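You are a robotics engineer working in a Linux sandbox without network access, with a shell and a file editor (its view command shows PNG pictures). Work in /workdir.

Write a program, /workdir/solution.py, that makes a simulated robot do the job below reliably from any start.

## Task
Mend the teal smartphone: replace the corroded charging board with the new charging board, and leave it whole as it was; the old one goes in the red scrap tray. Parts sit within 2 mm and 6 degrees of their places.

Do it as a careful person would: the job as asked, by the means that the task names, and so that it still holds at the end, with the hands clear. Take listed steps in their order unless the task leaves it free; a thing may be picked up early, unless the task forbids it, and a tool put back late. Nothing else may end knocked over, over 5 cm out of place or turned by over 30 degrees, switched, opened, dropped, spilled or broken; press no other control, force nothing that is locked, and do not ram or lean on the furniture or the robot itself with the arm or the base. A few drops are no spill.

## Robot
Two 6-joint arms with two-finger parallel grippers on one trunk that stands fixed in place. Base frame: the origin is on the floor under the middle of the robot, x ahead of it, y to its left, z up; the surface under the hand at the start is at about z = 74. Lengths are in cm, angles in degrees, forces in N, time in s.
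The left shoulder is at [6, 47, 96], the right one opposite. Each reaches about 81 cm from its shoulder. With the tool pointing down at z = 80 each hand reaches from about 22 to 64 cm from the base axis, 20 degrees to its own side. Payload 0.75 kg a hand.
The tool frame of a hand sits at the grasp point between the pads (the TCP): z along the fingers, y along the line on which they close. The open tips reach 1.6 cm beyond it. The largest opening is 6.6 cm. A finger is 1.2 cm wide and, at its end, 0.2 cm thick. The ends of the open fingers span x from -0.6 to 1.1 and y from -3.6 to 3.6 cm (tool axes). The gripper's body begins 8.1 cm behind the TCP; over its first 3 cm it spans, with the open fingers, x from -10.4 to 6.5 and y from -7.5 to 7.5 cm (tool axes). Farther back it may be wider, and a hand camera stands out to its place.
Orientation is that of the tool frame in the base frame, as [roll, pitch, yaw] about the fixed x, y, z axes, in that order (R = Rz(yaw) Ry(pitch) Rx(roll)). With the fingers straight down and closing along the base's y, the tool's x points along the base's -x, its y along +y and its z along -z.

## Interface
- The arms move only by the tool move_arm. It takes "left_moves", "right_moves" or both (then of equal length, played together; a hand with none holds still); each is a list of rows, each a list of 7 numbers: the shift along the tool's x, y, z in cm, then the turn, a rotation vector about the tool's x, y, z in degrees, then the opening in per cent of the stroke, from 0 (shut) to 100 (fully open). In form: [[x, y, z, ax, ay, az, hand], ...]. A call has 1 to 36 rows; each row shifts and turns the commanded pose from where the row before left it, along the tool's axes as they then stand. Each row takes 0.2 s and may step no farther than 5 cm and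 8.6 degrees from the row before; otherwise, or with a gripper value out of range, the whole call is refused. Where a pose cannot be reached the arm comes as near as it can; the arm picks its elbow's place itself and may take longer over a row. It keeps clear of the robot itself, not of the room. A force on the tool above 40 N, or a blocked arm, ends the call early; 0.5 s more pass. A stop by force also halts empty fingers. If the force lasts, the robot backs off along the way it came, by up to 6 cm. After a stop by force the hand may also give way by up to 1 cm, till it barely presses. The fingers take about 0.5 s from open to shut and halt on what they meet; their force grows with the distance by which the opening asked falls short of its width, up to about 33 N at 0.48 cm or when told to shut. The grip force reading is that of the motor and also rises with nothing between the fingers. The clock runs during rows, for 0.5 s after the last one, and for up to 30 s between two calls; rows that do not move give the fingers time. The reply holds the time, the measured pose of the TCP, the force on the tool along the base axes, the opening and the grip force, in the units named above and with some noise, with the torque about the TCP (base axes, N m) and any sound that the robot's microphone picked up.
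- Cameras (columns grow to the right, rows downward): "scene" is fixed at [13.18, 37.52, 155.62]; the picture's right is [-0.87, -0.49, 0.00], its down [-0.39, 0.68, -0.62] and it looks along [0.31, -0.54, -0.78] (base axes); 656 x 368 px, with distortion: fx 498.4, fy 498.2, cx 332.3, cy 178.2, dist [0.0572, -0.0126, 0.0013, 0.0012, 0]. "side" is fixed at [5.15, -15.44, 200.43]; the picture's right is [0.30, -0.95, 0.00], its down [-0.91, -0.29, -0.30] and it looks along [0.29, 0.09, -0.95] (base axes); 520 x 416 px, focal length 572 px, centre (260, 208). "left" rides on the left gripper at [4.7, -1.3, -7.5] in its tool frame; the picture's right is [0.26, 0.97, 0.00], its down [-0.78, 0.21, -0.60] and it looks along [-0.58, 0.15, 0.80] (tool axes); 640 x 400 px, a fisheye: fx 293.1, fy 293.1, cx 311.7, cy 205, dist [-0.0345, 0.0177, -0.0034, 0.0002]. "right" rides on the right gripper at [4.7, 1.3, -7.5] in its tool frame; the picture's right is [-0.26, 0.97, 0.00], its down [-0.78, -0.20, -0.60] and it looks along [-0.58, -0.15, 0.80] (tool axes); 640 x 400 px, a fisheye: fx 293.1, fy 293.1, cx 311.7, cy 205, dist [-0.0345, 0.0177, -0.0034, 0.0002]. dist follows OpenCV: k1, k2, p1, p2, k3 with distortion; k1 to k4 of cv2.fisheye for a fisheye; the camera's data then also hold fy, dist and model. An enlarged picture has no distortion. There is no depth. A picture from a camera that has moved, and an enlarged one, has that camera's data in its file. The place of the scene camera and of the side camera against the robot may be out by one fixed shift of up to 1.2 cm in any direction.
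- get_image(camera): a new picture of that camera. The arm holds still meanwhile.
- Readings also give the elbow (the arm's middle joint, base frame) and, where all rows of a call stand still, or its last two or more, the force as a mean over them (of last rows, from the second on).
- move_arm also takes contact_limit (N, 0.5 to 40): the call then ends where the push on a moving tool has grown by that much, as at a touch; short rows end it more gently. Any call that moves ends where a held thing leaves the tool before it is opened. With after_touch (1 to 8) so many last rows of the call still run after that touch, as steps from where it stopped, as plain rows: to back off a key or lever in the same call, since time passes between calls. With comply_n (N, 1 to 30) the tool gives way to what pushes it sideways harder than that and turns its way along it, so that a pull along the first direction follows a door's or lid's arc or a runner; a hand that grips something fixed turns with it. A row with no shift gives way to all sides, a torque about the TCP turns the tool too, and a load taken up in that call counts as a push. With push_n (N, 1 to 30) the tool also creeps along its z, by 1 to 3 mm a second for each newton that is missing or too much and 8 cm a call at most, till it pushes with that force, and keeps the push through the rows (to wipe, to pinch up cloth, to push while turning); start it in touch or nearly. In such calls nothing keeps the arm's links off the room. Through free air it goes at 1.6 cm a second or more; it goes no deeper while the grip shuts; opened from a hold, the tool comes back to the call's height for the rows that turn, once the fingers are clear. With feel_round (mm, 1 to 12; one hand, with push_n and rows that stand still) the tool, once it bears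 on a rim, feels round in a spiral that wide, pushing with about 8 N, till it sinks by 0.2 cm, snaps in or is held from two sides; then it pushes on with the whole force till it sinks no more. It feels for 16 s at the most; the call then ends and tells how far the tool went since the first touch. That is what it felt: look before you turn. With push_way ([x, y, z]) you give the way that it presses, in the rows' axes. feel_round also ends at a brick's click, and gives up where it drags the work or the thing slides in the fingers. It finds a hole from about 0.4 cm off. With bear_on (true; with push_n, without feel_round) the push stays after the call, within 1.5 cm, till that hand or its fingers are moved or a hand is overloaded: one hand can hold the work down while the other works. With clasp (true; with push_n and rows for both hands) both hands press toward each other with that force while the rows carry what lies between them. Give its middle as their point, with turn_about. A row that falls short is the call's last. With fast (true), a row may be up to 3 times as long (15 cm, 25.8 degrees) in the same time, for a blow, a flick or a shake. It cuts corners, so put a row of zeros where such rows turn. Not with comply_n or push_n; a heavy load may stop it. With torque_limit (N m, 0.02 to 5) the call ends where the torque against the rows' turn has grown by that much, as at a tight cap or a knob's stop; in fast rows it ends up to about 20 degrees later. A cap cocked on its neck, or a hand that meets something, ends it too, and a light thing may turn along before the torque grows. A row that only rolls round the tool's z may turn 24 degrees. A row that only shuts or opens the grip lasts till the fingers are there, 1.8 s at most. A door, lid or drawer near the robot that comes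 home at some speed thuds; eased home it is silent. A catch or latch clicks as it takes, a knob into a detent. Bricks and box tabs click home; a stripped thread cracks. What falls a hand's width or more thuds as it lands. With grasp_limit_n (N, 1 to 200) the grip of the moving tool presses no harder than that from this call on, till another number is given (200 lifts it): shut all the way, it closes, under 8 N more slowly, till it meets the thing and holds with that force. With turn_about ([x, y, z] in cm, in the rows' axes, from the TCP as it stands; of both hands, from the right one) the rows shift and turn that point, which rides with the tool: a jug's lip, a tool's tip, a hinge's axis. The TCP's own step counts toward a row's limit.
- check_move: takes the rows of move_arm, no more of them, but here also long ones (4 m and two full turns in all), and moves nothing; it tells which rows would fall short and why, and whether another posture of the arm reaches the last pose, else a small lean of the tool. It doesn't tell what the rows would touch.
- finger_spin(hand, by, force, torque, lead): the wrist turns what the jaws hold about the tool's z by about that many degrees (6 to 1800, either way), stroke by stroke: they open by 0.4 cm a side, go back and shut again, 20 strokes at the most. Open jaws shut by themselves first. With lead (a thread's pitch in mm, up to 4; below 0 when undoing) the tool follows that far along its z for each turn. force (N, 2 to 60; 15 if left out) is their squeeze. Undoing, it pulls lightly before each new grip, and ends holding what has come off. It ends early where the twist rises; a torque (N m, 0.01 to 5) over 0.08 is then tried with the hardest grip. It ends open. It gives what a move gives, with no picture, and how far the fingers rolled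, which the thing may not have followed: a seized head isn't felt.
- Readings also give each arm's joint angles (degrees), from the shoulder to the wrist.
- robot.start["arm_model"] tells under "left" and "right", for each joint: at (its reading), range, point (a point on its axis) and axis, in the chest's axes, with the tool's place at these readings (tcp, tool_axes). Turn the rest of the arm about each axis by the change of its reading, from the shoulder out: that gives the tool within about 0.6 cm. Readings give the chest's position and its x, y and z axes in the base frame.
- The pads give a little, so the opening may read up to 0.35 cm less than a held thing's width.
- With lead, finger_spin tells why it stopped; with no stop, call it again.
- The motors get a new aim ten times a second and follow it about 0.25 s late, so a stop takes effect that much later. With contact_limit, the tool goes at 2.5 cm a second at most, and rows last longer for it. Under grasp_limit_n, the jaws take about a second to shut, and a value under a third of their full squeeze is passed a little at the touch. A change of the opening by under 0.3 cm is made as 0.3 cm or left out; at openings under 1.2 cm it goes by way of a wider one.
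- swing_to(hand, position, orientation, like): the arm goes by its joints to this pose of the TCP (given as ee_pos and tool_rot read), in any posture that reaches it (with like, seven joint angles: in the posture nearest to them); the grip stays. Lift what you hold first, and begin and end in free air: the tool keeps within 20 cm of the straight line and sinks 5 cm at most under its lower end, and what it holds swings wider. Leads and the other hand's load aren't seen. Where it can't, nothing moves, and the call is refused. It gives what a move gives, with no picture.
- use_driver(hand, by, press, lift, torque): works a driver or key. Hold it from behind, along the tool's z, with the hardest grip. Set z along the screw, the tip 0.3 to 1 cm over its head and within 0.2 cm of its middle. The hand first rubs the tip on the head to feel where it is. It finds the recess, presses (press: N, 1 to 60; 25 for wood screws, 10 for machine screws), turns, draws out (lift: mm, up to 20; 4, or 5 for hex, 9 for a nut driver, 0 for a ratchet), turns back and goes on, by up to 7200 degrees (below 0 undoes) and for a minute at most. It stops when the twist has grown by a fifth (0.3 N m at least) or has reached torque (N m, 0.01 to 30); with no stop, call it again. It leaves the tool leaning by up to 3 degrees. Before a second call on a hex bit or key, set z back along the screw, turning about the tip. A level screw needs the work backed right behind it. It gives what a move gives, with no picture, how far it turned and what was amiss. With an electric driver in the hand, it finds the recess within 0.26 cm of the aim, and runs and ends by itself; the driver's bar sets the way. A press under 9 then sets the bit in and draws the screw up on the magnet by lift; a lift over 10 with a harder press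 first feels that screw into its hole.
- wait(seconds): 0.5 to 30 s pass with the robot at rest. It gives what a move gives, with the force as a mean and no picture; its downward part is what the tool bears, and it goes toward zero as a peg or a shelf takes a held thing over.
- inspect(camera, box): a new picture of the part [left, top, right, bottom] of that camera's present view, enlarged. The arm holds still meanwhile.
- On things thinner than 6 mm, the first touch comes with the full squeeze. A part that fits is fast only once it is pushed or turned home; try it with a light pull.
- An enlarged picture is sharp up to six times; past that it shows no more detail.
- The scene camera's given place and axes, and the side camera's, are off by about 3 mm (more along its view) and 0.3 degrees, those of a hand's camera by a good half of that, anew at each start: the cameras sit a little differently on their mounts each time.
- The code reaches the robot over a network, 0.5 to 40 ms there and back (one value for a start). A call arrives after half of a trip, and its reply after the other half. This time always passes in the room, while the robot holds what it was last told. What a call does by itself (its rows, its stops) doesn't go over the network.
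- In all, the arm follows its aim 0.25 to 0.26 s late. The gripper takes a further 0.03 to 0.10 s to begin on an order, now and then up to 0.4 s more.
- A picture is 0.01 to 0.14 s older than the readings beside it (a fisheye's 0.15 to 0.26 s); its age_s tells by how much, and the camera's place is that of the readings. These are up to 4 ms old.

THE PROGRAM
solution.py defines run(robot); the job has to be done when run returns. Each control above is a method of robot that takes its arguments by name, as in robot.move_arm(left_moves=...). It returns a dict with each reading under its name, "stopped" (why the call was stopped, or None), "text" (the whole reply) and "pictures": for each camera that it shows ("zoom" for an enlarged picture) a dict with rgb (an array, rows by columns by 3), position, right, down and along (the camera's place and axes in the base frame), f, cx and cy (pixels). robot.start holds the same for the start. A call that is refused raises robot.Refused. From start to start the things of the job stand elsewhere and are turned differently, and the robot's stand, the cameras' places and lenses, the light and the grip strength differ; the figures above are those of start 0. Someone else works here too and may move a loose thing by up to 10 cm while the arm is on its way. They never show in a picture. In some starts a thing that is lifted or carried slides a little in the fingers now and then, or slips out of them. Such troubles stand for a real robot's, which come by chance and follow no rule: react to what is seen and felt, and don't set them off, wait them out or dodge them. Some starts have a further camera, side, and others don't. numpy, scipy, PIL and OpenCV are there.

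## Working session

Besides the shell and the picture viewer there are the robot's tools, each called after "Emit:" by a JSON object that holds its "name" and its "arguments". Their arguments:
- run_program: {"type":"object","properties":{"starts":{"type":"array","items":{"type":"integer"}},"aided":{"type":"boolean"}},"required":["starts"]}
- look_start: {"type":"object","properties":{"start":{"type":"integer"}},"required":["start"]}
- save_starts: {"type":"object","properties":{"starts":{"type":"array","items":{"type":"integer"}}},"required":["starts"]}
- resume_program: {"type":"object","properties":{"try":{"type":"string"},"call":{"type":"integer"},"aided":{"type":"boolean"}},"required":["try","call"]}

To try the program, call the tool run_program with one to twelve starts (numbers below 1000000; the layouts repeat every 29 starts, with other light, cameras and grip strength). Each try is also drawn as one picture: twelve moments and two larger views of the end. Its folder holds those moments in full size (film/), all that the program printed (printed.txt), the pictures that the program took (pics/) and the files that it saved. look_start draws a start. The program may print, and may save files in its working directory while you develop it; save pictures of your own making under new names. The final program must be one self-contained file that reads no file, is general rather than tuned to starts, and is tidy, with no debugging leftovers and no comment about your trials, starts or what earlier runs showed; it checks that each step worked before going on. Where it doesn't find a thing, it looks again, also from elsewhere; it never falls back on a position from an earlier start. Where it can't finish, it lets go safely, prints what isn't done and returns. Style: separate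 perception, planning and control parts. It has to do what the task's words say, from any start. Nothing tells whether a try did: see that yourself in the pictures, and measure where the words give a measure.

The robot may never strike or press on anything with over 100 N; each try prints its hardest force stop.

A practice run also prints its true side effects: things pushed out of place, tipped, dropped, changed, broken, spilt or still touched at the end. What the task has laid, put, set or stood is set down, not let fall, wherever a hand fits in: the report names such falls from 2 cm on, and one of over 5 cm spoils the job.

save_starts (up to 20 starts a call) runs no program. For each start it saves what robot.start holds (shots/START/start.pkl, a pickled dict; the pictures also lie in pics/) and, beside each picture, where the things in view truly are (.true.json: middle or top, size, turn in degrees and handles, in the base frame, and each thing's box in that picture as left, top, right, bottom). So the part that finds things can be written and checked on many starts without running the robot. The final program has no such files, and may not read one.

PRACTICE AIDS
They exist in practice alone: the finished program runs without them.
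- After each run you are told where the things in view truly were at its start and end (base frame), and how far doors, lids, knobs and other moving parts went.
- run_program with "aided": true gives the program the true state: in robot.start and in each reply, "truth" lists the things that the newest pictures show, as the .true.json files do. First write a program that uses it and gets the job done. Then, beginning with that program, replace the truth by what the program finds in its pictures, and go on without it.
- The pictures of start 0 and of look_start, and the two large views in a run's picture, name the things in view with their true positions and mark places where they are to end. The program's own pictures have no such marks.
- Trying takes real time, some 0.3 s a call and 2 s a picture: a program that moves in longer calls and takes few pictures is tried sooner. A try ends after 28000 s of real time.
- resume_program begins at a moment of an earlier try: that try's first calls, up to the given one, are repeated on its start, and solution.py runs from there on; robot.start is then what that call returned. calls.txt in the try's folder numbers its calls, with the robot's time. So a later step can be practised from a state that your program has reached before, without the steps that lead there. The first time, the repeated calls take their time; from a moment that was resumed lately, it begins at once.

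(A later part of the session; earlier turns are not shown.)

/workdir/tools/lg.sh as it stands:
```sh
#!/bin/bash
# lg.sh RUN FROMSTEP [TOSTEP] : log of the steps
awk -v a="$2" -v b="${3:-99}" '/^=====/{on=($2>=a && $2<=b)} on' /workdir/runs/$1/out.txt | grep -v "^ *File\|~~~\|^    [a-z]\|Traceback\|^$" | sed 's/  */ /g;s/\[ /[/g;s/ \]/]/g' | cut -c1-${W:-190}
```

```bash
cd /workdir && f(){ echo "#### $1 $2"; W=150 tools/lg.sh $1 $2 $2 | grep -A$3 "INJECTED" | grep -v "fit#\|resembles" | head -$3; }; f 046_start2033 7 26; f 046_start2023 7 24; f 046_start2023 11 26
```

```text
#### 046_start2033 7
424 TROUBLE INJECTED slip of the corroded board
431 search corroded board [-9. 16. 7.] yaw 180.0 0.55 [-8.55 12.19 -1.18] 0.42 None
433 search corroded board [-9. 16. 7.] yaw 180.0 0.39 [4.72 7.85 1.03] 0.42 None
435 search corroded board [-9. 16. 7.] yaw 180.0 0.37 [-5.28 15.77 -0.19] 0.42 None
440 search corroded board [-12. 12. 7.] yaw 180.0 0.68 [-9.67 12.39 -1.31] 0.67 [-4.43 12.46 -2.63] yaw -1.1
 T old -10,9.6,-1.2 y-12 t0 z-1.4
449 pick corroded board 0.68 [-0.11 0.04 -0.74] | l tip [-9.55 10.14 -1.74] F [-4. 8. -2.] gap 2.16 off [-0.7 0.3]
452 touch -0.09 | l tip [-9.64 10.09 -2.62] F [-3. 5. 13.] gap 2.16 off [1.4 0.5]
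457 eased 0.09 [-0.05 -0.02 -0.04] | l tip [-9.44 9.92 -2.54] F [-6. 12. -2.] gap 2.16 off [-0.7 0.1]
458 grip 10 0 1.4 [-0. -0.05 -0.05] | l tip [-9.49 9.89 -2.53] F [3. -4. -0.] gap 0.62 off [-0.7 0.1]
459 lift 0.45 [0.02 -0.03 0.48]
460 lift 1.0 [0.07 -0.05 1.23]
464 TROUBLE the scrap tray is not where it was
473 search scrap tray [3. 20. 3.21] yaw 180.0 0.63 [8.33 16.99 -0.31] 0.53 [8.32 16.94 0.] yaw -168.1
475 search scrap tray [3. 20. 3.21] yaw 180.0 0.51 [6.45 18.26 -0.3] 0.6 [6.24 18.28 -0.01] yaw -78.0
483 search scrap tray [6. 24. 3.21] yaw 180.0 0.7 [6.88 18.33 -0.31] 0.74 [6.89 18.28 -0.] yaw -77.8
 T old 5.3,23.6,4.5 y-12 t0 z4.3
486 TROUBLE the scrap tray is not where it was
492 search scrap tray [3. 20. 3.24] yaw 180.0 0.61 [8.31 16.96 -0.31] 0.55 [8.29 16.92 -0.01] yaw 11.9
494 search scrap tray [3. 20. 3.24] yaw 180.0 0.51 [6.43 18.23 -0.3] 0.6 [6.22 18.26 -0.01] yaw -78.0
502 search scrap tray [6. 24. 3.24] yaw 180.0 0.71 [6.89 18.33 -0.31] 0.74 [6.9 18.3 -0.] yaw -77.7
 T old 5.3,23.6,4.6 y-11 t1 z4.3
509 set corroded board -0.06 | l tip [4.99 17.92 -0.59] F [-0. -1. 7.] gap 0.62 off [1.3 -0.1]
#### 046_start2023 7
233 TROUBLE INJECTED slip of the corroded board
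240 search corroded board [-6. 4. 7.] yaw 180.0 0.6 [-0.8 7.21 -1.14] 0.67 [4.06 8.35 -1.64] yaw 13.0
 T frame 0,0,0.5 y0 t0 z0.0 | old -0.8,7.2,-1.2 y13 t0 z-1.4
250 drag corroded board [-7. 0. 0.] | r tip [-0.54 7.02 -1.18] F [3. 3. 14.] gap 0.0 off [1.2 1.2]
251 dragged | r tip [-7.2 6.6 -1.53] F [16. 16. -5.] gap 0.0 off [-1.5 0.6]
258 search corroded board [-12. 8. 7.] yaw 180.0 0.47 [-2.98 7.01 -1.16] 0.57 [1.91 6.39 -1.78] yaw -7.1
263 search corroded board [-6. 4. 7.] yaw 180.0 0.58 [-2.91 7.02 -1.1] 0.64 [2.08 6.47 -1.62] yaw -6.7
 T old -2.9,7,-1.2 y-7 t0 z-1.4
273 pick corroded board 0.68 [-0.2 0.01 -0.58] | r tip [-2.87 5.09 -0.39] F [-12. -10. 8.] gap 1.82 off [0.5 1.1]
278 pick corroded board 0.68 [-0.17 -0.03 -0.63] | r tip [-2.86 5.04 -0.27] F [-2. -1. -4.] gap 1.82 off [-1.2 0.7]
282 touch 0.38 | r tip [-2.83 5.15 -0.56] F [-3. -1. 14.] gap 1.82 off [1.9 0.9]
285 eased 0.03 [-0.29 -0.01 -0.38] | r tip [-2.86 5.15 -0.53] F [-2. 1. -2.] gap 1.85 off [-0.8 0.8]
290 touch 0.37 | r tip [-2.94 5.16 -0.59] F [-10. -7. 14.] gap 1.82 off [1.9 1.2]
293 eased 0.0 [-0.27 0.1 -0.37] | r tip [-2.98 5.17 -0.59] F [4. 9. -3.] gap 1.85 off [-0.8 1.]
298 touch 0.37 | r tip [-2.96 5.13 -0.63] F [-4. 2. 14.] gap 1.82 off [2.3 0.9]
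301 eased 0.03 [-0.25 0.16 -0.36] | r tip [-3.01 5.11 -0.6] F [18. 24. -2.] gap 1.85 off [-0.4 0.8]
306 touch 0.32 | r tip [-2.98 5.14 -0.68] F [-11. -1. 17.] gap 1.78 off [2.3 1.1]
309 eased 0.02 [-0.26 0.13 -0.36] | r tip [-2.97 5.13 -0.66] F [12. 20. 2.] gap 1.78 off [-0.6 1.3]
#### 046_start2023 11
604 TROUBLE INJECTED slip of the loudspeaker
611 search loudspeaker [-9. 4. 7.] yaw 180.0 0.71 [-9.79 7.23 -1.05] 0.77 [-4.73 5.96 -1.77] yaw 2.4
 T spk -9.8,7.2,-1 y2 t0 z-1.4
621 pick loudspeaker 0.77 [-0.06 0.1 -0.94] | r tip [-9.63 7.32 -0.29] F [3. 4. 3.] gap 2.9 off [0. 0.6]
623 touch 0.12 | r tip [-9.62 7.25 -1.43] F [-10. -14. 11.] gap 2.9 off [1.1 0.6]
627 eased 0.23 [0.07 -0.03 0.09] | r tip [-9.78 7.21 -1.2] F [12. 15. -4.] gap 2.9 off [-1.5 0.6]
628 grip 0 0 1.4 [0.12 -0.1 0.07] | r tip [-9.83 7.13 -1.17] F [-4. -5. -0.] gap 1.36 off [-1.6 0.6]
629 lift 0.45 [-0.12 -0.13 0.17]
630 lift 1.0 [0.02 -0.16 1.]
634 slide 0.05
636 seat loudspeaker [0.1 0.01 0.07 -0. 0.45 -0.09] ~ [0.15 -0.07 1.75]
640 seat loudspeaker [0.09 0.02 0.07 -0.01 0.44 -0.04] ~ [-0.13 -0.06 0.41]
647 seat loudspeaker [0.1 0.01 0.07 -0.01 0.45 -0.14] ~ [0.09 0.07 0.25]
650 seat loudspeaker [0.1 0.01 0.07 -0.01 0.45 -0.25] ~ [0.02 0.02 0.25] ~ [-0.02 -0.02 0.22]
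657 side 180.0 1 [0.22 -0.04 0.] 0.09 0.0
660 side -90.0 2 [0.15 0.04 0.] 1.07 0.01
660 check loudspeaker True 0.0 ~ [0.13 -0.02 0.12]
 T cover -19.9,4.7,-0.9 y-24 t0 z-1.4 | spk -4.9,1.5,0.9 y0 t7 z0.4 | coil -13.4,5.3,-0.6 y-52 t11 z-1.4
660 TROUBLE the loudspeaker did not drop into its seat
664 TROUBLE the loudspeaker is not where it was
671 search loudspeaker [-6. 4. 7.] yaw 180.0 0.6 [-4.86 1.54 0.87] 0.59 [0.09 -0.03 0.49] yaw -1.0
676 search loudspeaker [-12. 4. 7.] yaw 180.0 0.63 [-4.85 1.53 0.9] 0.68 [0.16 -0.13 0.04] yaw -0.8
679 side 180.0 1 [-0.03 0.01 0.] -0.26 0.67
```

```bash
cd /workdir && grep -n "frame" src/*.py | grep -v "^src/d_vision\|holder's frame\|tool frame\|base frame"; cat src/f_kin.py | sed -n 1,61p
```

```text
src/h_hand.py:111:        """One small move that puts a point, given in the frame of the tips, where it is at this pose."""
src/i_bench.py:122:        self.holder, self.frame = Thing("holder", HOLDER, np.eye(4)), Thing("frame", FRAME, np.eye(4))
src/i_bench.py:126:        self.things = [self.holder, self.frame, self.old, self.new, *self.stack, self.tray, self.pad, self.mat]
src/i_bench.py:176:        result = self.match(hand, view, self.phone(), self.frame.place, [0.05, 0.05, 0.001, 0.01, 0.01, 0.3], 0.15, 0)
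src/i_bench.py:254:            places += [self.frame.place, self.at_rest(thing, thing.place)]
src/k_handling.py:170:            if hand.arm.snaps >= snaps or self.frame_stays(hand):
src/k_handling.py:175:                square = self.bench.frame.place @ pose(part.grip.point, yaw=twist) @ pose(-part.grip.point)
src/k_handling.py:179:        raise Trouble(f"the {part.name} sticks in the frame")
src/k_handling.py:190:    def frame_stays(self, hand):
src/k_handling.py:191:        """Look whether the phone's frame, which was heard to leave its catch, is still in the holder."""
src/k_handling.py:196:        result = bench.match(hand, view, bench.phone(), bench.frame.place, [0.1, 0.1, 0.01, 0.01, 0.01, 0.5], 0.15, 0)
src/k_handling.py:197:        log("frame stays", result.support, result.count)  # DEV
src/k_handling.py:325:        errors = apply(inverse(self.bench.frame.place) @ part.pose, part.base()) - part.base()
src/k_handling.py:353:        above = bench.frame.place @ inverse(part.in_hand)
src/k_handling.py:367:            goal = raised(bench.frame.place, part.hover) @ inverse(part.in_hand)
src/k_handling.py:394:        part.place, part.seated = self.bench.frame.place.copy(), False
src/k_handling.py:400:            part.place = self.bench.frame.place.copy()
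src/k_handling.py:405:        top = self.bench.frame.place @ pose(point)
src/l_repair.py:163:        self.bring(part, self.hands, [self.bench.frame.place])
# ----------------------------------------------------------------------------- control

class Chain:
    """The kinematics of one arm, in the base frame."""

    LIVE = [0, 1, 3, 4, 5, 6]

    def __init__(self, start, side):
        model = start["arm_model"][side]
        chest = np.array(start["chest position"]).round(1)
        self.zero = np.array(model["at"])[self.LIVE]
        self.range = np.array(model["range"])[self.LIVE]
        self.points = np.array(model["point"])[self.LIVE] + chest
        self.axes = np.array(model["axis"])[self.LIVE]
        self.axes /= np.linalg.norm(self.axes, axis=1, keepdims=True)
        self.tool = pose(model["tcp"] + chest, Rotation.from_matrix(np.transpose(model["tool_axes"])).as_matrix())
        self.shoulder, self.wrist = self.points[1], apply(inverse(self.tool), self.points[4])

    def forward(self, joints):
        """The tool's pose and its Jacobian, per degree."""
        carried, axes, points = np.eye(4), [], []
        for axis, point, rotation in zip(self.axes, self.points, turn(self.axes * (joints - self.zero)[:, None])):
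            axes.append(carried[:3, :3] @ axis)
            points.append(apply(carried, point))
            carried = carried @ pose(point - rotation @ point, rotation)
        tool = carried @ self.tool
        return tool, np.c_[np.radians(np.cross(axes, tool[:3, 3] - np.array(points))), axes].T

    def solve(self, tool, joints):
        for _ in range(80):
            now, jacobian = self.forward(joints)
            step = np.linalg.solve(jacobian.T @ jacobian + 1e-5 * np.eye(6), jacobian.T @ miss(tool, now))
            joints = joints + step * min(1.0, 15 / (np.abs(step).max() + 1e-12))
            if np.abs(step).max() < 1e-4:
                break
        return joints

    def posture(self, tool):
        """The joint angles for a tool pose, found from the posture at the start."""
        heading = tool[:3, 3] - self.shoulder, self.tool[:3, 3] - self.shoulder
        guess = self.zero.copy()
        guess[0] += wrap(np.degrees(np.arctan2(*heading[0][1::-1]) - np.arctan2(*heading[1][1::-1]))) * self.axes[0, 2]
        guess[5] += yaw_of(tool @ inverse(self.forward(guess)[0])) * np.sign(self.axes[5, 2])
        joints = self.solve(tool, guess)
        joints[5] = self.range[5].mean() + wrap(joints[5] - self.range[5].mean())
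        return joints

    def stretch(self, tool):
        """How far the wrist is from the shoulder with the tool at this pose."""
        return np.linalg.norm(apply(tool, self.wrist) - self.shoulder)

    def room(self, tool):
        """How much nearer to the trunk the gripper may still come from this pose."""
        return apply(tool, self.wrist / 2)[0] - 23.6 - min(1.7, 3.4 * abs(tool[0, 1]))


def miss(goal, now):
    """The shift and the turn, along the outer axes, that lead from one pose to another."""
    return np.r_[goal[:3, 3] - now[:3, 3], turn_of(goal[:3, :3] @ now[:3, :3].T)]
```

```bash
cd /workdir && cat dev.json && wc -l src/*.py && cat src/i_bench.py src/j_plan.py
```

```text
{"resume":"046_start2025/s7.pkl","stop":8}
    73 src/a_base.py
    92 src/b_solid.py
    66 src/c_models.py
   388 src/d_vision.py
    61 src/f_kin.py
    89 src/g_arm.py
   170 src/h_hand.py
   273 src/i_bench.py
   257 src/j_plan.py
   419 src/k_handling.py
   228 src/l_repair.py
    16 src/z_run.py
  2132 total
# ----------------------------------------------------------------------------- what lies on the bench

class Thing:
    """A body with its pose in the holder's frame, or with the hand that holds it."""

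    def __init__(self, name, body, place=None, two_sided=False):
        self.name, self.body, self.place, self.two_sided = name, body, place, two_sided
        self.hand, self.in_hand, self.seated, self.lost = None, None, place is not None, False

    @property
    def pose(self):
        return self.hand.tip @ self.in_hand if self.hand else self.place

    @property
    def middle(self):
        return apply(self.pose, self.body.middle)

    @property
    def wide(self):
        """Whether its size in a picture tells how far away it is."""
        return self.body.high[1] - self.body.low[1] > 3

    def corners(self, margin=0.0):
        low, high = self.body.low - [margin, margin, 0], self.body.high + [margin, margin, 0]
        return np.stack(np.meshgrid(*zip(low, high)), -1).reshape(-1, 3)

    def base(self):
        return self.corners()[::2]

    def move(self, motion):
        if self.hand:
            self.in_hand = rigid(inverse(self.hand.tip) @ motion @ self.pose)
        else:
            self.place = rigid(motion @ self.place)


class Grip:
    """Where the finger tips take a part, with their heading and the part's width there."""

    def __init__(self, point, yaw, width):
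        self.point, self.yaw, self.width, self.misses = np.array(point, float), yaw, width, 0

    def hold(self, lean):
        """The pose of the finger tips on the part."""
        slant = np.sin(np.radians(lean))
        return pose(self.point + turn([0, 0, self.yaw]) @ [0.4 * slant, 0, 0.5 * abs(slant)], attitude(self.yaw, lean))

    def cover(self, play, lean=0, heights=(0.0,)):
        """Points that the fingers cover, at heights above their tips, when open by this much more than the width."""
        points = [(x, sign * (self.width / 2 + y), -height) for height in heights for sign in (-1, 1)
                  for x in np.linspace(-0.6 - 0.36 * height, 0.6 + 0.2 * height, 9)
                  for y in np.linspace(0.1, play / 2 + 0.3 + 0.45 * height, 7)]
        return apply(self.hold(lean), points)


class Part(Thing):
    """A part of the phone; its body is drawn where it sits in the phone.

    Only the first of its grips suits the phone, where the fingers may open by play; the others free it from a corner.
    Outside the phone the finger tips go down to the level of its sole, and then up again by step.
    It is let go hover above its seat, looked at from so many sides, and pushed home at the points listed in presses.
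    Its bed is the loose part that keeps it from going home if that has shifted.
    """

    def __init__(self, name, body, height, grips, play, hover, presses=(), sole=None, step=0.0, squeeze=200, sides=2,
                 bed=None, **options):
        super().__init__(name, body, **{"place": np.eye(4), **options})
        self.bed, self.refusals = bed, 0
        self.grips = [Grip((x, y, height), wrap(yaw + half), width) for half in (0, 180) for x, y, yaw, width in grips]
        self.grip, self.lean, self.play, self.hover, self.presses = self.grips[0], 0, play, hover, presses
        self.sole, self.step, self.squeeze, self.sides = body.low[2] if sole is None else sole, step, squeeze, sides

    @property
    def hold(self):
        return self.grip.hold(self.lean)

    @property
    def misses(self):
        """How often the fingers have come for it since they last took it."""
        return sum(grip.misses for grip in self.grips)

    @property
    def over_holder(self):
        return bool((np.abs(self.middle[:2]) < HOLDER.high[:2] + 1).all())


def triangulate(part, sightings):
    """Correct a part's pose by all the views that showed it, each with where it showed its middle and what else."""
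    if len(sightings) > 1:
        part.move(pose(meeting_point([(view.pose[:3, 3], middle) for view, middle, _ in sightings]) - part.middle))
    heading = yaw_of(part.place)
    for view, _, surroundings in sightings:
        pivot = part.place @ pose(part.body.middle)
        result = fit(view, [(part.body, part.place)], *surroundings, pivot, [0.01, 0.01, 0.01, 6, 6, 3], 0.22)
        if result.support > 0.45:
            part.move(result.motion)
    if tilt_of(part.place) < (7 if part.presses else 3.5):
        part.place = pose(part.middle, yaw=heading) @ pose(-part.body.middle)


class Bench:
    """The things of the job, and how pictures tell where they are."""

    def __init__(self):
        on_board = dict(height=0.5, grips=[(-5.2, -2.02, 0, 0.73), (-5.15, -2.02, 90, 1.27)],
                        play=0.77, hover=0.3, sole=0.45)
        self.old = Part("corroded board", OLD_BOARD, **on_board)
        self.new = Part("new board", NEW_BOARD, **on_board, place=None)
        cable = Part("link cable", CABLE, 0.5, [(2.65, -0.8, 0, 1.4), (-4.55, -0.8, 0, 1.4)],
                     0.8, 0.33, [(-1, -0.8, 0.38)], bed=self.new, two_sided=True)
        battery = Part("battery", BATTERY, 0.63, [(x, 0, 0, 4.4) for x in (-0.9, -2.7, 0.9)] + [(-0.9, 0, 90, 5.6)],
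                       0.8, 0.3)
        speaker = Part("loudspeaker", SPEAKER, 0.78, [(-5, 1.55, 0, 1.5), (-5, 1.55, 90, 1.4)],
                       0.6, 0.2, step=0.3, two_sided=True)
        guard = Part("connector guard", GUARD, 0.88, [(-5, -0.55, -90, 1.7), (-5, -0.55, 0, 2.0)],
                     0.6, 0.3, [(-5, -0.55, 1.2)], bed=speaker, two_sided=True)
        coil = Part("charging coil", COIL, 0.78, [(-0.8, 0, 0, 5.0), (-0.8, 0, 90, 4.0)],
                    0.8, 0.5, squeeze=12, bed=battery, two_sided=True)
        cover = Part("back cover", COVER, 0.75, [(x, 0, 0, 5.8) for x in (-1.5, -4, 3)],
                     0.8, 0.4, [(0, 0, 1.38)], sides=1, bed=coil)
        self.stack = [cable, battery, speaker, guard, coil, cover]
        self.holder, self.frame = Thing("holder", HOLDER, np.eye(4)), Thing("frame", FRAME, np.eye(4))
        self.tray, self.pad = Thing("scrap tray", TRAY, two_sided=True), Thing("pad", PAD)
        self.mat = Thing("ribbed mat", MAT, two_sided=True)
        self.holder.seated = False
        self.things = [self.holder, self.frame, self.old, self.new, *self.stack, self.tray, self.pad, self.mat]

    def phone(self):
        return [thing for thing in self.things if thing.seated]

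    def known(self):
        return [thing for thing in self.things if thing.pose is not None and not thing.lost]

    def held_by(self, hand):
        return next((thing for thing in self.things if thing.hand is hand), None)

    def besides(self, things):
        """The known things other than these.  While the new board stands on its pad, the pad goes with it."""
        known = self.known()
        mounted = self.new in things and self.new in known and self.pad in known
        mounted = mounted and np.linalg.norm((self.new.middle - self.pad.middle)[:2]) < 1.5
        return [thing for thing in known if thing not in things and not (mounted and thing is self.pad)]

    def surroundings(self, hand, movers=()):
        """The other things as two lists of (body, pose): those whose outline is sure, and the rest."""
        rest = self.besides(movers)
        loose = [thing for thing in rest
                 if isinstance(thing, Part) and not thing.seated and (thing.hand or thing.over_holder)]
        return ([(thing.body, thing.pose) for thing in rest if thing not in loose],
                [(thing.body, thing.pose) for thing in loose] + (hand.fingers() if hand else []))

    def match(self, hand, view, movers, pivot, spread, reach, twist):
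        return fit(view, [(thing.body, thing.pose) for thing in movers], *self.surroundings(hand, movers),
                   pivot, spread, reach, twist)

    def anchor(self, hand, view, reach):
        """Correct the hand's pose by where a view shows the holder, and the phone's by its play in the holder."""
        pivot = pose([*np.clip(hand.tip[:2, 3], -5, 5), 0.3])

        def match(reach):
            return self.match(hand, view, [self.holder, *self.phone()], pivot,
                              [reach, reach, reach, 3, 3, 3], reach, 3 * min(reach, 2))

        result = match(reach)
        if result.support < 0.62:
            wider = match(2.5 * reach)
            result = wider if wider.support > result.support + 0.06 else result
        if result.support < (0.38 if reach < 1 else 0.45) or result.count < 70:
            return False
        hand.correct(result.motion)
        view.pose = hand.camera
        result = self.match(hand, view, [self.holder], pivot, [0.05, 0.05, 0.05, 0.5, 0.5, 0.5], 0.15, 0)
        if result.support > 0.6 and result.count > 150:
            hand.correct(result.motion)
            view.pose = hand.camera
        result = self.match(hand, view, self.phone(), self.frame.place, [0.05, 0.05, 0.001, 0.01, 0.01, 0.3], 0.15, 0)
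        if result.support > 0.55 and result.count > 80:
            for thing in self.phone():
                thing.move(result.motion)
        return True

    def measure(self, hand, view, thing, reach, twist, rise, tilt, close_up=False):
        """Correct a thing's pose by a view.  It may be off by reach and twist, and up or down by rise and tilt."""
        pivot = thing.pose @ pose(thing.body.middle)

        def match(rise, tilt):
            return self.match(hand, view, [thing], pivot, [reach, reach, rise, tilt, tilt, max(twist, 1)], reach, twist)

        result = match(rise, tilt) if thing.wide else match(rise if close_up else 0.005, min(tilt, 0.3))
        if result.support < 0.7 and not thing.seated:
            looser = match(max(rise, 0.3), max(tilt, 3.0))
            result = looser if looser.support > result.support + 0.12 else result
        found = result.support > 0.5 and result.count >= 16
        found = found and (thing.hand is not None or self.resembles(hand, view, thing, result.motion) > -0.1)
        if found:
            thing.move(result.motion)
        return found

    def resembles(self, hand, view, thing, motion=np.eye(4)):
        return likeness(view, thing.body, motion @ thing.pose, *self.surroundings(hand, [thing]))

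    def review(self, hand, view):
        """Note which of the wide parts on the bench are plainly gone from a view."""
        for part in self.stack:
            if part.wide and not (part.hand or part.lost or part.over_holder):
                part.lost = self.resembles(hand, view, part) < -0.1

    def ground(self, points, thing):
        """The height of whatever, other than this thing, lies at these points."""
        eye = np.array([0, 0, 2000.0])
        rays = points * [1, 1, 0] - eye
        rays /= np.linalg.norm(rays, axis=1, keepdims=True)
        scene = [(other.body, pose(-eye) @ other.pose) for other in self.besides([thing]) if not other.hand]
        return np.maximum(eye[2] + cast(scene, rays)[0] * rays[:, 2], BENCH)

    def at_rest(self, thing, place):
        """The pose in which a thing comes to rest on the others if it is let down from a pose."""
        body = thing.body
        x, y = (np.linspace(body.low[k], body.high[k], 9) - body.middle[k] for k in (0, 1))
        grid = np.stack([*np.meshgrid(x, y), np.zeros((9, 9))], -1).reshape(-1, 3)
        centre = pose(apply(place, body.middle) * [1, 1, 0], yaw=yaw_of(place))
        slopes = np.array(list(itertools.product(np.linspace(-0.6, 0.6, 25), repeat=2)))
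        levels = (self.ground(apply(centre, grid), thing) - slopes @ grid[:, :2].T).max(1)
        best = (levels + 0.05 * np.abs(slopes).sum(1)).argmin()
        pitch, roll = np.degrees(np.arctan(slopes[best]))
        return centre @ pose([0, 0, levels[best]], turn([roll, -pitch, 0])) @ pose(-np.r_[body.middle[:2], body.low[2]])

    def guesses(self, view, thing, middle, radius):
        """Poses at which a view may show a thing lying on the bench or on something else."""
        body = thing.body

        def lying(level, middle, radius, **options):
            yaws = range(0, 180 if thing.two_sided else 360, 10 if (body.high - body.low).max() < 6 else 6)
            return likely_places(view, body, level - body.low[2], middle, radius, 3, yaws, **options)

        places = lying(BENCH, middle, radius) + lying(BENCH, middle, radius, share=0.15)
        if thing is self.tray:
            return places
        places += lying(BENCH + 0.5, middle, radius, ground=None)
        for support, level, colour in ((self.holder, 0.0, ORANGE), (self.holder, 0.7, DARK), (self.tray, -1.0, RED),
                                       (self.mat, -0.3, np.add(PAD_BLUE, GROOVE) / 2), (self.stack[-1], -0.5, TEAL)):
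            if support in self.besides([thing]) and np.abs(support.middle[:2] - middle).max() < radius + 7:
                area = (support.middle, 9) if radius > 9 else (middle, radius)
                places += lying(level, *area, ground=colour)
        for index, place in enumerate(places):
            for _ in range(2):
                centre = apply(place, body.middle)
                sight = centre - view.pose[:3, 3]
                place = pose(sight * (apply(self.at_rest(thing, place), body.middle) - centre)[2] / sight[2]) @ place
            places[index] = self.at_rest(thing, place)
        if thing is self.new:
            places += likely_places(view, body, PEDESTAL, middle, radius)
        if thing.place is not None and thing.over_holder:
            places += [self.frame.place, self.at_rest(thing, thing.place)]
        return places

    def rate(self, hand, view, thing, place, slack=1.0):
        """How well a view shows a thing near a pose, and at what pose.  It may lie higher or tilted by the slack."""
        others, vague = self.surroundings(hand, [thing])
        reach = float(np.clip(0.15 * np.linalg.norm((thing.body.high - thing.body.low)[:2]), 0.5, 2))
        tilt = 2 * slack + 0.4 * tilt_of(place)
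        spread = [reach, reach, 0.3 * slack, tilt, tilt, 6]
        result = fit(view, [(thing.body, place)], others, vague, place @ pose(thing.body.middle), spread, reach, 6)
        heading = 0.0 if thing.place is None else yaw_of(thing.place)
        options = sorted([result.motion @ place, half_turned(thing.body, result.motion @ place)],
                         key=lambda option: abs(wrap(yaw_of(option) - heading)))
        return best_of((likeness(view, thing.body, option, others, vague) * min(1.0, result.support / 0.65), option)
                       for option in (options[:1] if thing.two_sided else options))

    def identify(self, hand, view, thing, guesses):
        """The ratings and poses that come of some guesses, the best first."""
        rated = [self.rate(hand, view, thing, place, 0.7 if thing.wide else 0.1) for place in guesses]
        return sorted(rated, key=lambda entry: -entry[0])
# ----------------------------------------------------------------------------- planning

REACH = 57.0
LEANS = (0, 5, -5, 10, -10, 15, -15, 20, -20, 25, -25, 30, -30)


def overreach(hand, tip):
    """By how much a pose lies beyond a hand's easy reach, or too near to the trunk."""
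    return max(hand.stretch(tip) - REACH, 1.5 * (0.6 - hand.arm.chain.room(hand.tool_for(tip))))


def easiest_lean(hand, tips, leans=LEANS):
    """The least lean with which a hand reaches all the poses tips(lean) at ease, and by how much it overreaches."""
    best = 0, np.inf
    for lean in leans:
        if best[1] <= np.interp(abs(lean), [15, 20, 25], [-0.7, 0.3, 2.0]):
            break
        excess = max((overreach(hand, tip) for tip in tips(lean)), default=-REACH)
        if excess < best[1] - 0.3:
            best = lean, excess
    return best


def lean_for(hand, grip, places, leans=LEANS):
    return easiest_lean(hand, lambda lean: [place @ grip.hold(lean) for place in places], leans)


def openings(bench, part, grip):
    """By how much more than its width the fingers may open round a part, at what cost, and with which leans."""
    if part.seated:
        return [(part.play, 0.0, LEANS)]
    tips = apply(part.place @ grip.hold(0), [(0, sign * (grip.width / 2 + 0.8), 0) for sign in (-1, 1)])
    ways, unfooted = [], (bench.ground(tips, None) < tips[:, 2] - 0.8).all() and not part.over_holder
    for play, cost in ((part.play if part.over_holder else 1.4, 0.0), (0.8, 1.0), (0.5, 4.0)):
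        points = np.concatenate([apply(part.place, grip.cover(min(play, STROKE - grip.width), lean, (0, 0.7, 1.4, 2.1)))
                                 for lean in LEANS])
        ground = bench.ground(points, part)
        overlaps = ((ground - points[:, 2]) * (ground > BENCH)).reshape(len(LEANS), -1).max(1)
        ways.append((play, cost + 5 * unfooted, np.compress(overlaps < 0.05, LEANS)))
        if (overlaps < 0.05).all():
            return ways
    return ways + [(0.5, 12 + 10 * overlaps.min(), np.compress(overlaps < overlaps.min() + 0.1, LEANS))]


def grip_plan(bench, part, hands, takers, goals):
    """The cost of taking a part so that one of the takers brings it to the goals, and (hand, grip, lean, play)."""
    best = np.inf, None
    for grip in part.grips[:1] if part.seated else part.grips:
        for (play, cost, leans), hand, direct in itertools.product(openings(bench, part, grip), hands, (True, False)):
            cost += 5 * grip.misses * (not part.seated) + 3 * (hand is not hands[0]) + 6 * (not direct)
            if cost < best[0] and (not direct or grip is part.grips[0] and hand in takers):
                lean, excess = lean_for(hand, grip, [part.place, *goals] if direct else [part.place], leans)
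                cost += abs(lean) / 20 + 2 * max(excess, 0) + 6 * max(excess - 1.5, 0)
                if cost < best[0] and excess < 3:
                    best = cost, (hand, grip, lean, play)
    return best


def drag_plan(bench, space, part, hands):
    """For a part that cannot be gripped as it lies: a hand, the pose of its shut tips on it, and a freeing shift."""
    free, grip = space.without(part, bench.known()), part.grips[0]
    points = grid_over(footprint(part, part.place, 0.2))
    top = apply(part.place, [*part.body.middle[:2], part.body.high[2]])
    shifts = [turn([0, 0, heading]) @ [length, 0, 0] for length in (3, 5, 7, 9) for heading in range(0, 360, 30)]
    for shift in sorted(shifts, key=lambda shift: np.linalg.norm(shift) + 60 * space.clutter(free, points + shift)):
        after, beyond = pose(shift) @ part.place, pose(1.2 * shift) @ part.place
        if any(lean_for(hand, grip, [beyond])[1] < 0.3 and hand.stretch(after @ grip.hold(0)) < np.inf
               for hand in hands):
            for lean, hand, yaw in itertools.product((0, -15, 15, -30, 30, -45, 45), hands, (0, 45, -45)):
                tip = Grip(top, yaw, 0).hold(lean)
                if all(hand.stretch(pose(way) @ tip) < REACH + 1 for way in ([-1, 0, 0], [0, 0, 2], shift)):
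                    return hand, tip, shift
    raise Trouble(f"the {part.name} lies out of reach")


def vantage(hand, point, height, rotation=attitude()):
    """A pose in reach from which the camera looks down on a point, or on the bench as near to it as can be."""
    tip = pose([*point[:2], height], rotation)
    chain = hand.arm.chain
    for _ in range(40):
        tip[:3, 3] += hand.base[:3, 0] * max(0.0, 0.5 - chain.room(hand.tool_for(tip)))
        if chain.stretch(hand.tool_for(tip)) < REACH:
            break
        toward = (apply(hand.base, chain.shoulder) - tip[:3, 3]) * [1, 1, 0]
        tip[:3, 3] += toward / np.linalg.norm(toward)
    return tip


def side_views(hand, point):
    """Poses from which to look at a point from different sides: the present side first, then the easiest."""
    def station(yaw):
        return vantage(hand, point - turn([0, 0, yaw]) @ [2.5, 0, 0], 3.2, attitude(yaw))

    def effort(yaw):
        return hand.stretch(station(yaw)) + 10 * np.linalg.norm((station(yaw)[:3, 3] - point)[:2])

    present = 90 * round(wrap(yaw_of(hand.tip) + 180) / 90)
    easiest = min((-90, 90), key=effort)
    yaws = (present, 0, -present) if present else (0, easiest, -easiest)
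    return [station(yaw) for yaw in yaws if effort(yaw) < np.inf]


def lookouts(hands, space, near, height, stances):
    """Hands with poses from which to look over the bench, round a point first, and the middle of what each adds."""
    def inset(spots):
        """Counts in the strip before the trunk, which lies in too deep a shadow to be on the map."""
        return np.maximum(space.inset(spots), space.inset(spots + [7, 0]))

    points = np.array(list(itertools.product(np.arange(-36, 22, 2.0), np.arange(-34, 35, 2.0), [BENCH])))
    points = points[inset(points[:, :2]) > -2]
    distance = np.linalg.norm(points[:, :2] - near[:2], axis=1)
    weights = np.exp(-distance ** 2 / 18) + 0.2 * (distance < 12) + 0.004
    stations = []
    for hand, x, y, (yaw, lean) in itertools.product(hands, range(-30, 13, 3), range(-28, 29, 4), stances):
        tip, chain = pose([x, y, height], attitude(yaw, lean)), hand.arm.chain
        if chain.stretch(hand.tool_for(tip)) < REACH and chain.room(hand.tool_for(tip)) > 0.5 and inset(tip[:2, 3]) > 3:
            local = apply(inverse(tip @ inverse(TIP) @ hand.mount), points)
            seen = hand.lens.holds(hand.lens.project(local), 30)
            seen &= in_sight(hand.mount, OPEN_FINGERS, apply(hand.mount, local))
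            quality = seen * np.clip((32 - np.linalg.norm(local, axis=1)) / 14, 0, 1)
            ease = (1.0 if hand is hands[0] else 0.4) * (1.0 if (yaw, lean) == stances[0] else 0.8)
            stations.append((hand, tip, quality, ease))
    for _ in range(12):
        ranked = sorted(stations, key=lambda station: -station[3] * weights @ station[2])
        for hand, tip, quality, _ in ranked:
            if hand.stretch(tip) < np.inf:
                yield hand, tip, np.average(points[:, :2], 0, weights * quality + 1e-12)
                weights = weights * (1 - 0.9 * quality)
                break


def grid_over(outline):
    """Points on the bench top that fill a rectangle."""
    along, across = (share.reshape(-1, 1) for share in np.meshgrid(*[np.linspace(0, 1, 12)] * 2))
    points = outline[0] + along * (outline[1] - outline[0]) + across * (outline[3] - outline[0])
    return np.c_[points, np.full(len(points), BENCH)]


def sidelong(hand, part, tip, outline, space):
    """A pose near a given one from which the camera sees most of a rectangle on the bench, past the held part."""
    points, best = grid_over(outline), (-np.inf, tip)
    for back in (-4, -2, 0, 2, 4):
        for side in (-8, -5, 0, 5, 8):
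            option = pose(turn([0, 0, yaw_of(tip) + 180]) @ [back, side, 0]) @ tip
            motion = option @ inverse(hand.tip)
            camera = motion @ hand.camera
            scene = [(body, motion @ place) for body, place in [(part.body, part.pose), *hand.fingers()]]
            seen = in_sight(camera, scene, points) & hand.lens.holds(hand.lens.project(apply(inverse(camera), points)))
            score = seen.mean() - 0.01 * np.hypot(back, side)
            over_bench = space.inset(option[:2, 3]) > min(5, space.inset(tip[:2, 3]))
            if score > best[0] and over_bench and hand.stretch(option) < REACH + 1:
                best = score, option
    return best[1]


def footprint(part, place, margin):
    """The outline, on the bench, of a part with the fingers opened on it."""
    points = np.r_[part.corners(), part.grip.cover(1.0), part.grips[0].cover(1.0)]
    (x0, y0), (x1, y1) = points.min(0)[:2] - margin, points.max(0)[:2] + margin
    return apply(place, [(x0, y0, 0), (x1, y0, 0), (x1, y1, 0), (x0, y1, 0)])[:, :2]


def on_bench(part, spot, yaw, level=BENCH):
    return pose([*spot, level], yaw=yaw) @ pose(-np.r_[part.body.middle[:2], part.body.low[2]])


class FreeSpace:
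    """A map of the bench top that was seen to be bare, with the places set aside for parts."""

    RADIUS, CELL = 36.0, 0.25

    def __init__(self):
        self.line = np.arange(-int(self.RADIUS / self.CELL), int(self.RADIUS / self.CELL) + 1) * self.CELL
        self.bare = np.zeros((len(self.line),) * 2, bool)
        self.blocked = np.zeros(self.bare.shape, np.uint8)
        self.spots, self.border = {}, np.zeros((1, 3))

    def add(self, view):
        self.bare |= bare_bench(view, np.zeros(2), self.RADIUS, self.CELL)
        self.border = ConvexHull(np.r_[self.line[np.argwhere(self.bare)[:, ::-1]], HOLDER.corners[:, :2]]).equations

    def inset(self, points):
        """How far points are, at least, from the edge of the bench."""
        return -(points @ self.border[:, :2].T + self.border[:, 2]).max(-1)

    def block(self, points):
        """Note that something lies on these points."""
        for cell in np.rint(points[:, :2] / self.CELL + len(self.line) // 2).astype(int).tolist():
            cv2.circle(self.blocked, cell, 4, 1, -1)

    def paint(self, mask, outline, origin, value):
        cv2.fillConvexPoly(mask, cv2.convexHull(np.rint(outline / self.CELL + origin).astype(np.int32)), value)

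    def without(self, part, things):
        """The cells that a part may cover."""
        free = cv2.erode(self.bare.astype(np.uint8) & ~self.blocked, np.ones((3, 3)), borderValue=0)
        outlines = [footprint(other, place, 0.3) for other, place in self.spots.items() if other is not part]
        outlines += [apply(thing.pose, thing.corners(1.0))[:, :2] for thing in things
                     if thing is not part and not thing.hand]
        for outline in outlines:
            self.paint(free, outline, len(free) // 2, 0)
        return free

    def clutter(self, free, points):
        """The share of some points that do not lie in free cells."""
        column, row = np.clip(np.rint(points[:, :2] / self.CELL).astype(int) + len(free) // 2, 0, len(free) - 1).T
        return 1 - free[row, column].mean()

    def find(self, part, things, reachers, near, margin):
        """A pose on the bare bench for a part, close to a point and in reach of each (hand, hold)."""
        taken, options = 1.0 - self.without(part, things).astype(np.float32), []
        spots = np.stack(np.meshgrid(self.line, self.line), -1)
        remoteness = np.linalg.norm(spots - near[:2], axis=2) + 1.5 * np.maximum(6 - self.inset(spots), 0)
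        for heading in (0, 90, -90):
            yaw = heading - part.grips[0].yaw
            place, stamp = on_bench(part, (0, 0), yaw), np.zeros((81, 81), np.uint8)
            self.paint(stamp, footprint(part, place, margin), 40, 1)
            cost = remoteness + abs(heading) / 15
            cost[cv2.filter2D(taken, -1, stamp.astype(np.float32), borderType=cv2.BORDER_REPLICATE) > 0.5] = np.inf
            for hand, hold in reachers:
                chain, tool = hand.arm.chain, hand.tool_for(place @ hold)
                offset = hand.base[:3, :3] @ (apply(tool, chain.wrist) - chain.shoulder)
                stretch = np.hypot(np.linalg.norm(spots + offset[:2], axis=2), offset[2])
                room = chain.room(tool) + spots @ hand.base[:2, 0]
                cost += 4 * np.maximum(stretch - (REACH - 2), 0) + np.maximum(2 - room, 0)
                cost[(stretch > REACH + 1) | (stretch < 28) | (room < 0.2)] = np.inf
            while cost.min() < np.inf:
                spot = spots.reshape(-1, 2)[cost.argmin()]
                place = on_bench(part, spot, yaw)
                if all(hand.stretch(place @ hold) < np.inf for hand, hold in reachers):
                    options.append((cost.min(), place))
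                    break
                cost[np.linalg.norm(spots - spot, axis=2) < 2] = np.inf
        return min(options, key=lambda option: option[0])[1] if options else None


def tray_plan(tray, part, hands):
    """The hand, the place in the tray and the lean of the fingers with which a part is best laid there."""
    grip = part.grips[0]
    fingers = [(x, y, -2.6) for x in (-1.3, 1.3) for y in np.array([-1, 1]) * (grip.width / 2 + 2.0)]
    options = []
    for x, y, yaw in itertools.product(np.arange(-4, 4.1), np.arange(-2, 2.1), range(-90, 91, 30)):
        place = on_bench(part, apply(tray.place, [x, y, 0])[:2], yaw, BENCH + 0.4)
        for lean in range(0, 41, 10):
            tip = place @ grip.hold(lean)
            outline = apply(inverse(tray.place), np.r_[apply(place, part.base()), apply(tip, fingers)])
            if (np.abs(outline[:, :2]) < TRAY.high[:2] - 0.9).all():
                for hand in hands:
                    excess = max(hand.arm.chain.stretch(hand.tool_for(raised(tip, 2))) - REACH, 0)
                    cost = 0.5 * np.hypot(x, y) + abs(yaw) / 60 + (lean / 10) ** 2 + 5 * excess
                    options.append((cost + 8 * (hand is not hands[0]), hand, place, lean))
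    for _, hand, place, lean in sorted(options, key=lambda option: option[0]):
        if hand.stretch(place @ grip.hold(lean)) < REACH + 2:
            return hand, place, lean
    raise Trouble("the scrap tray is out of reach")
```

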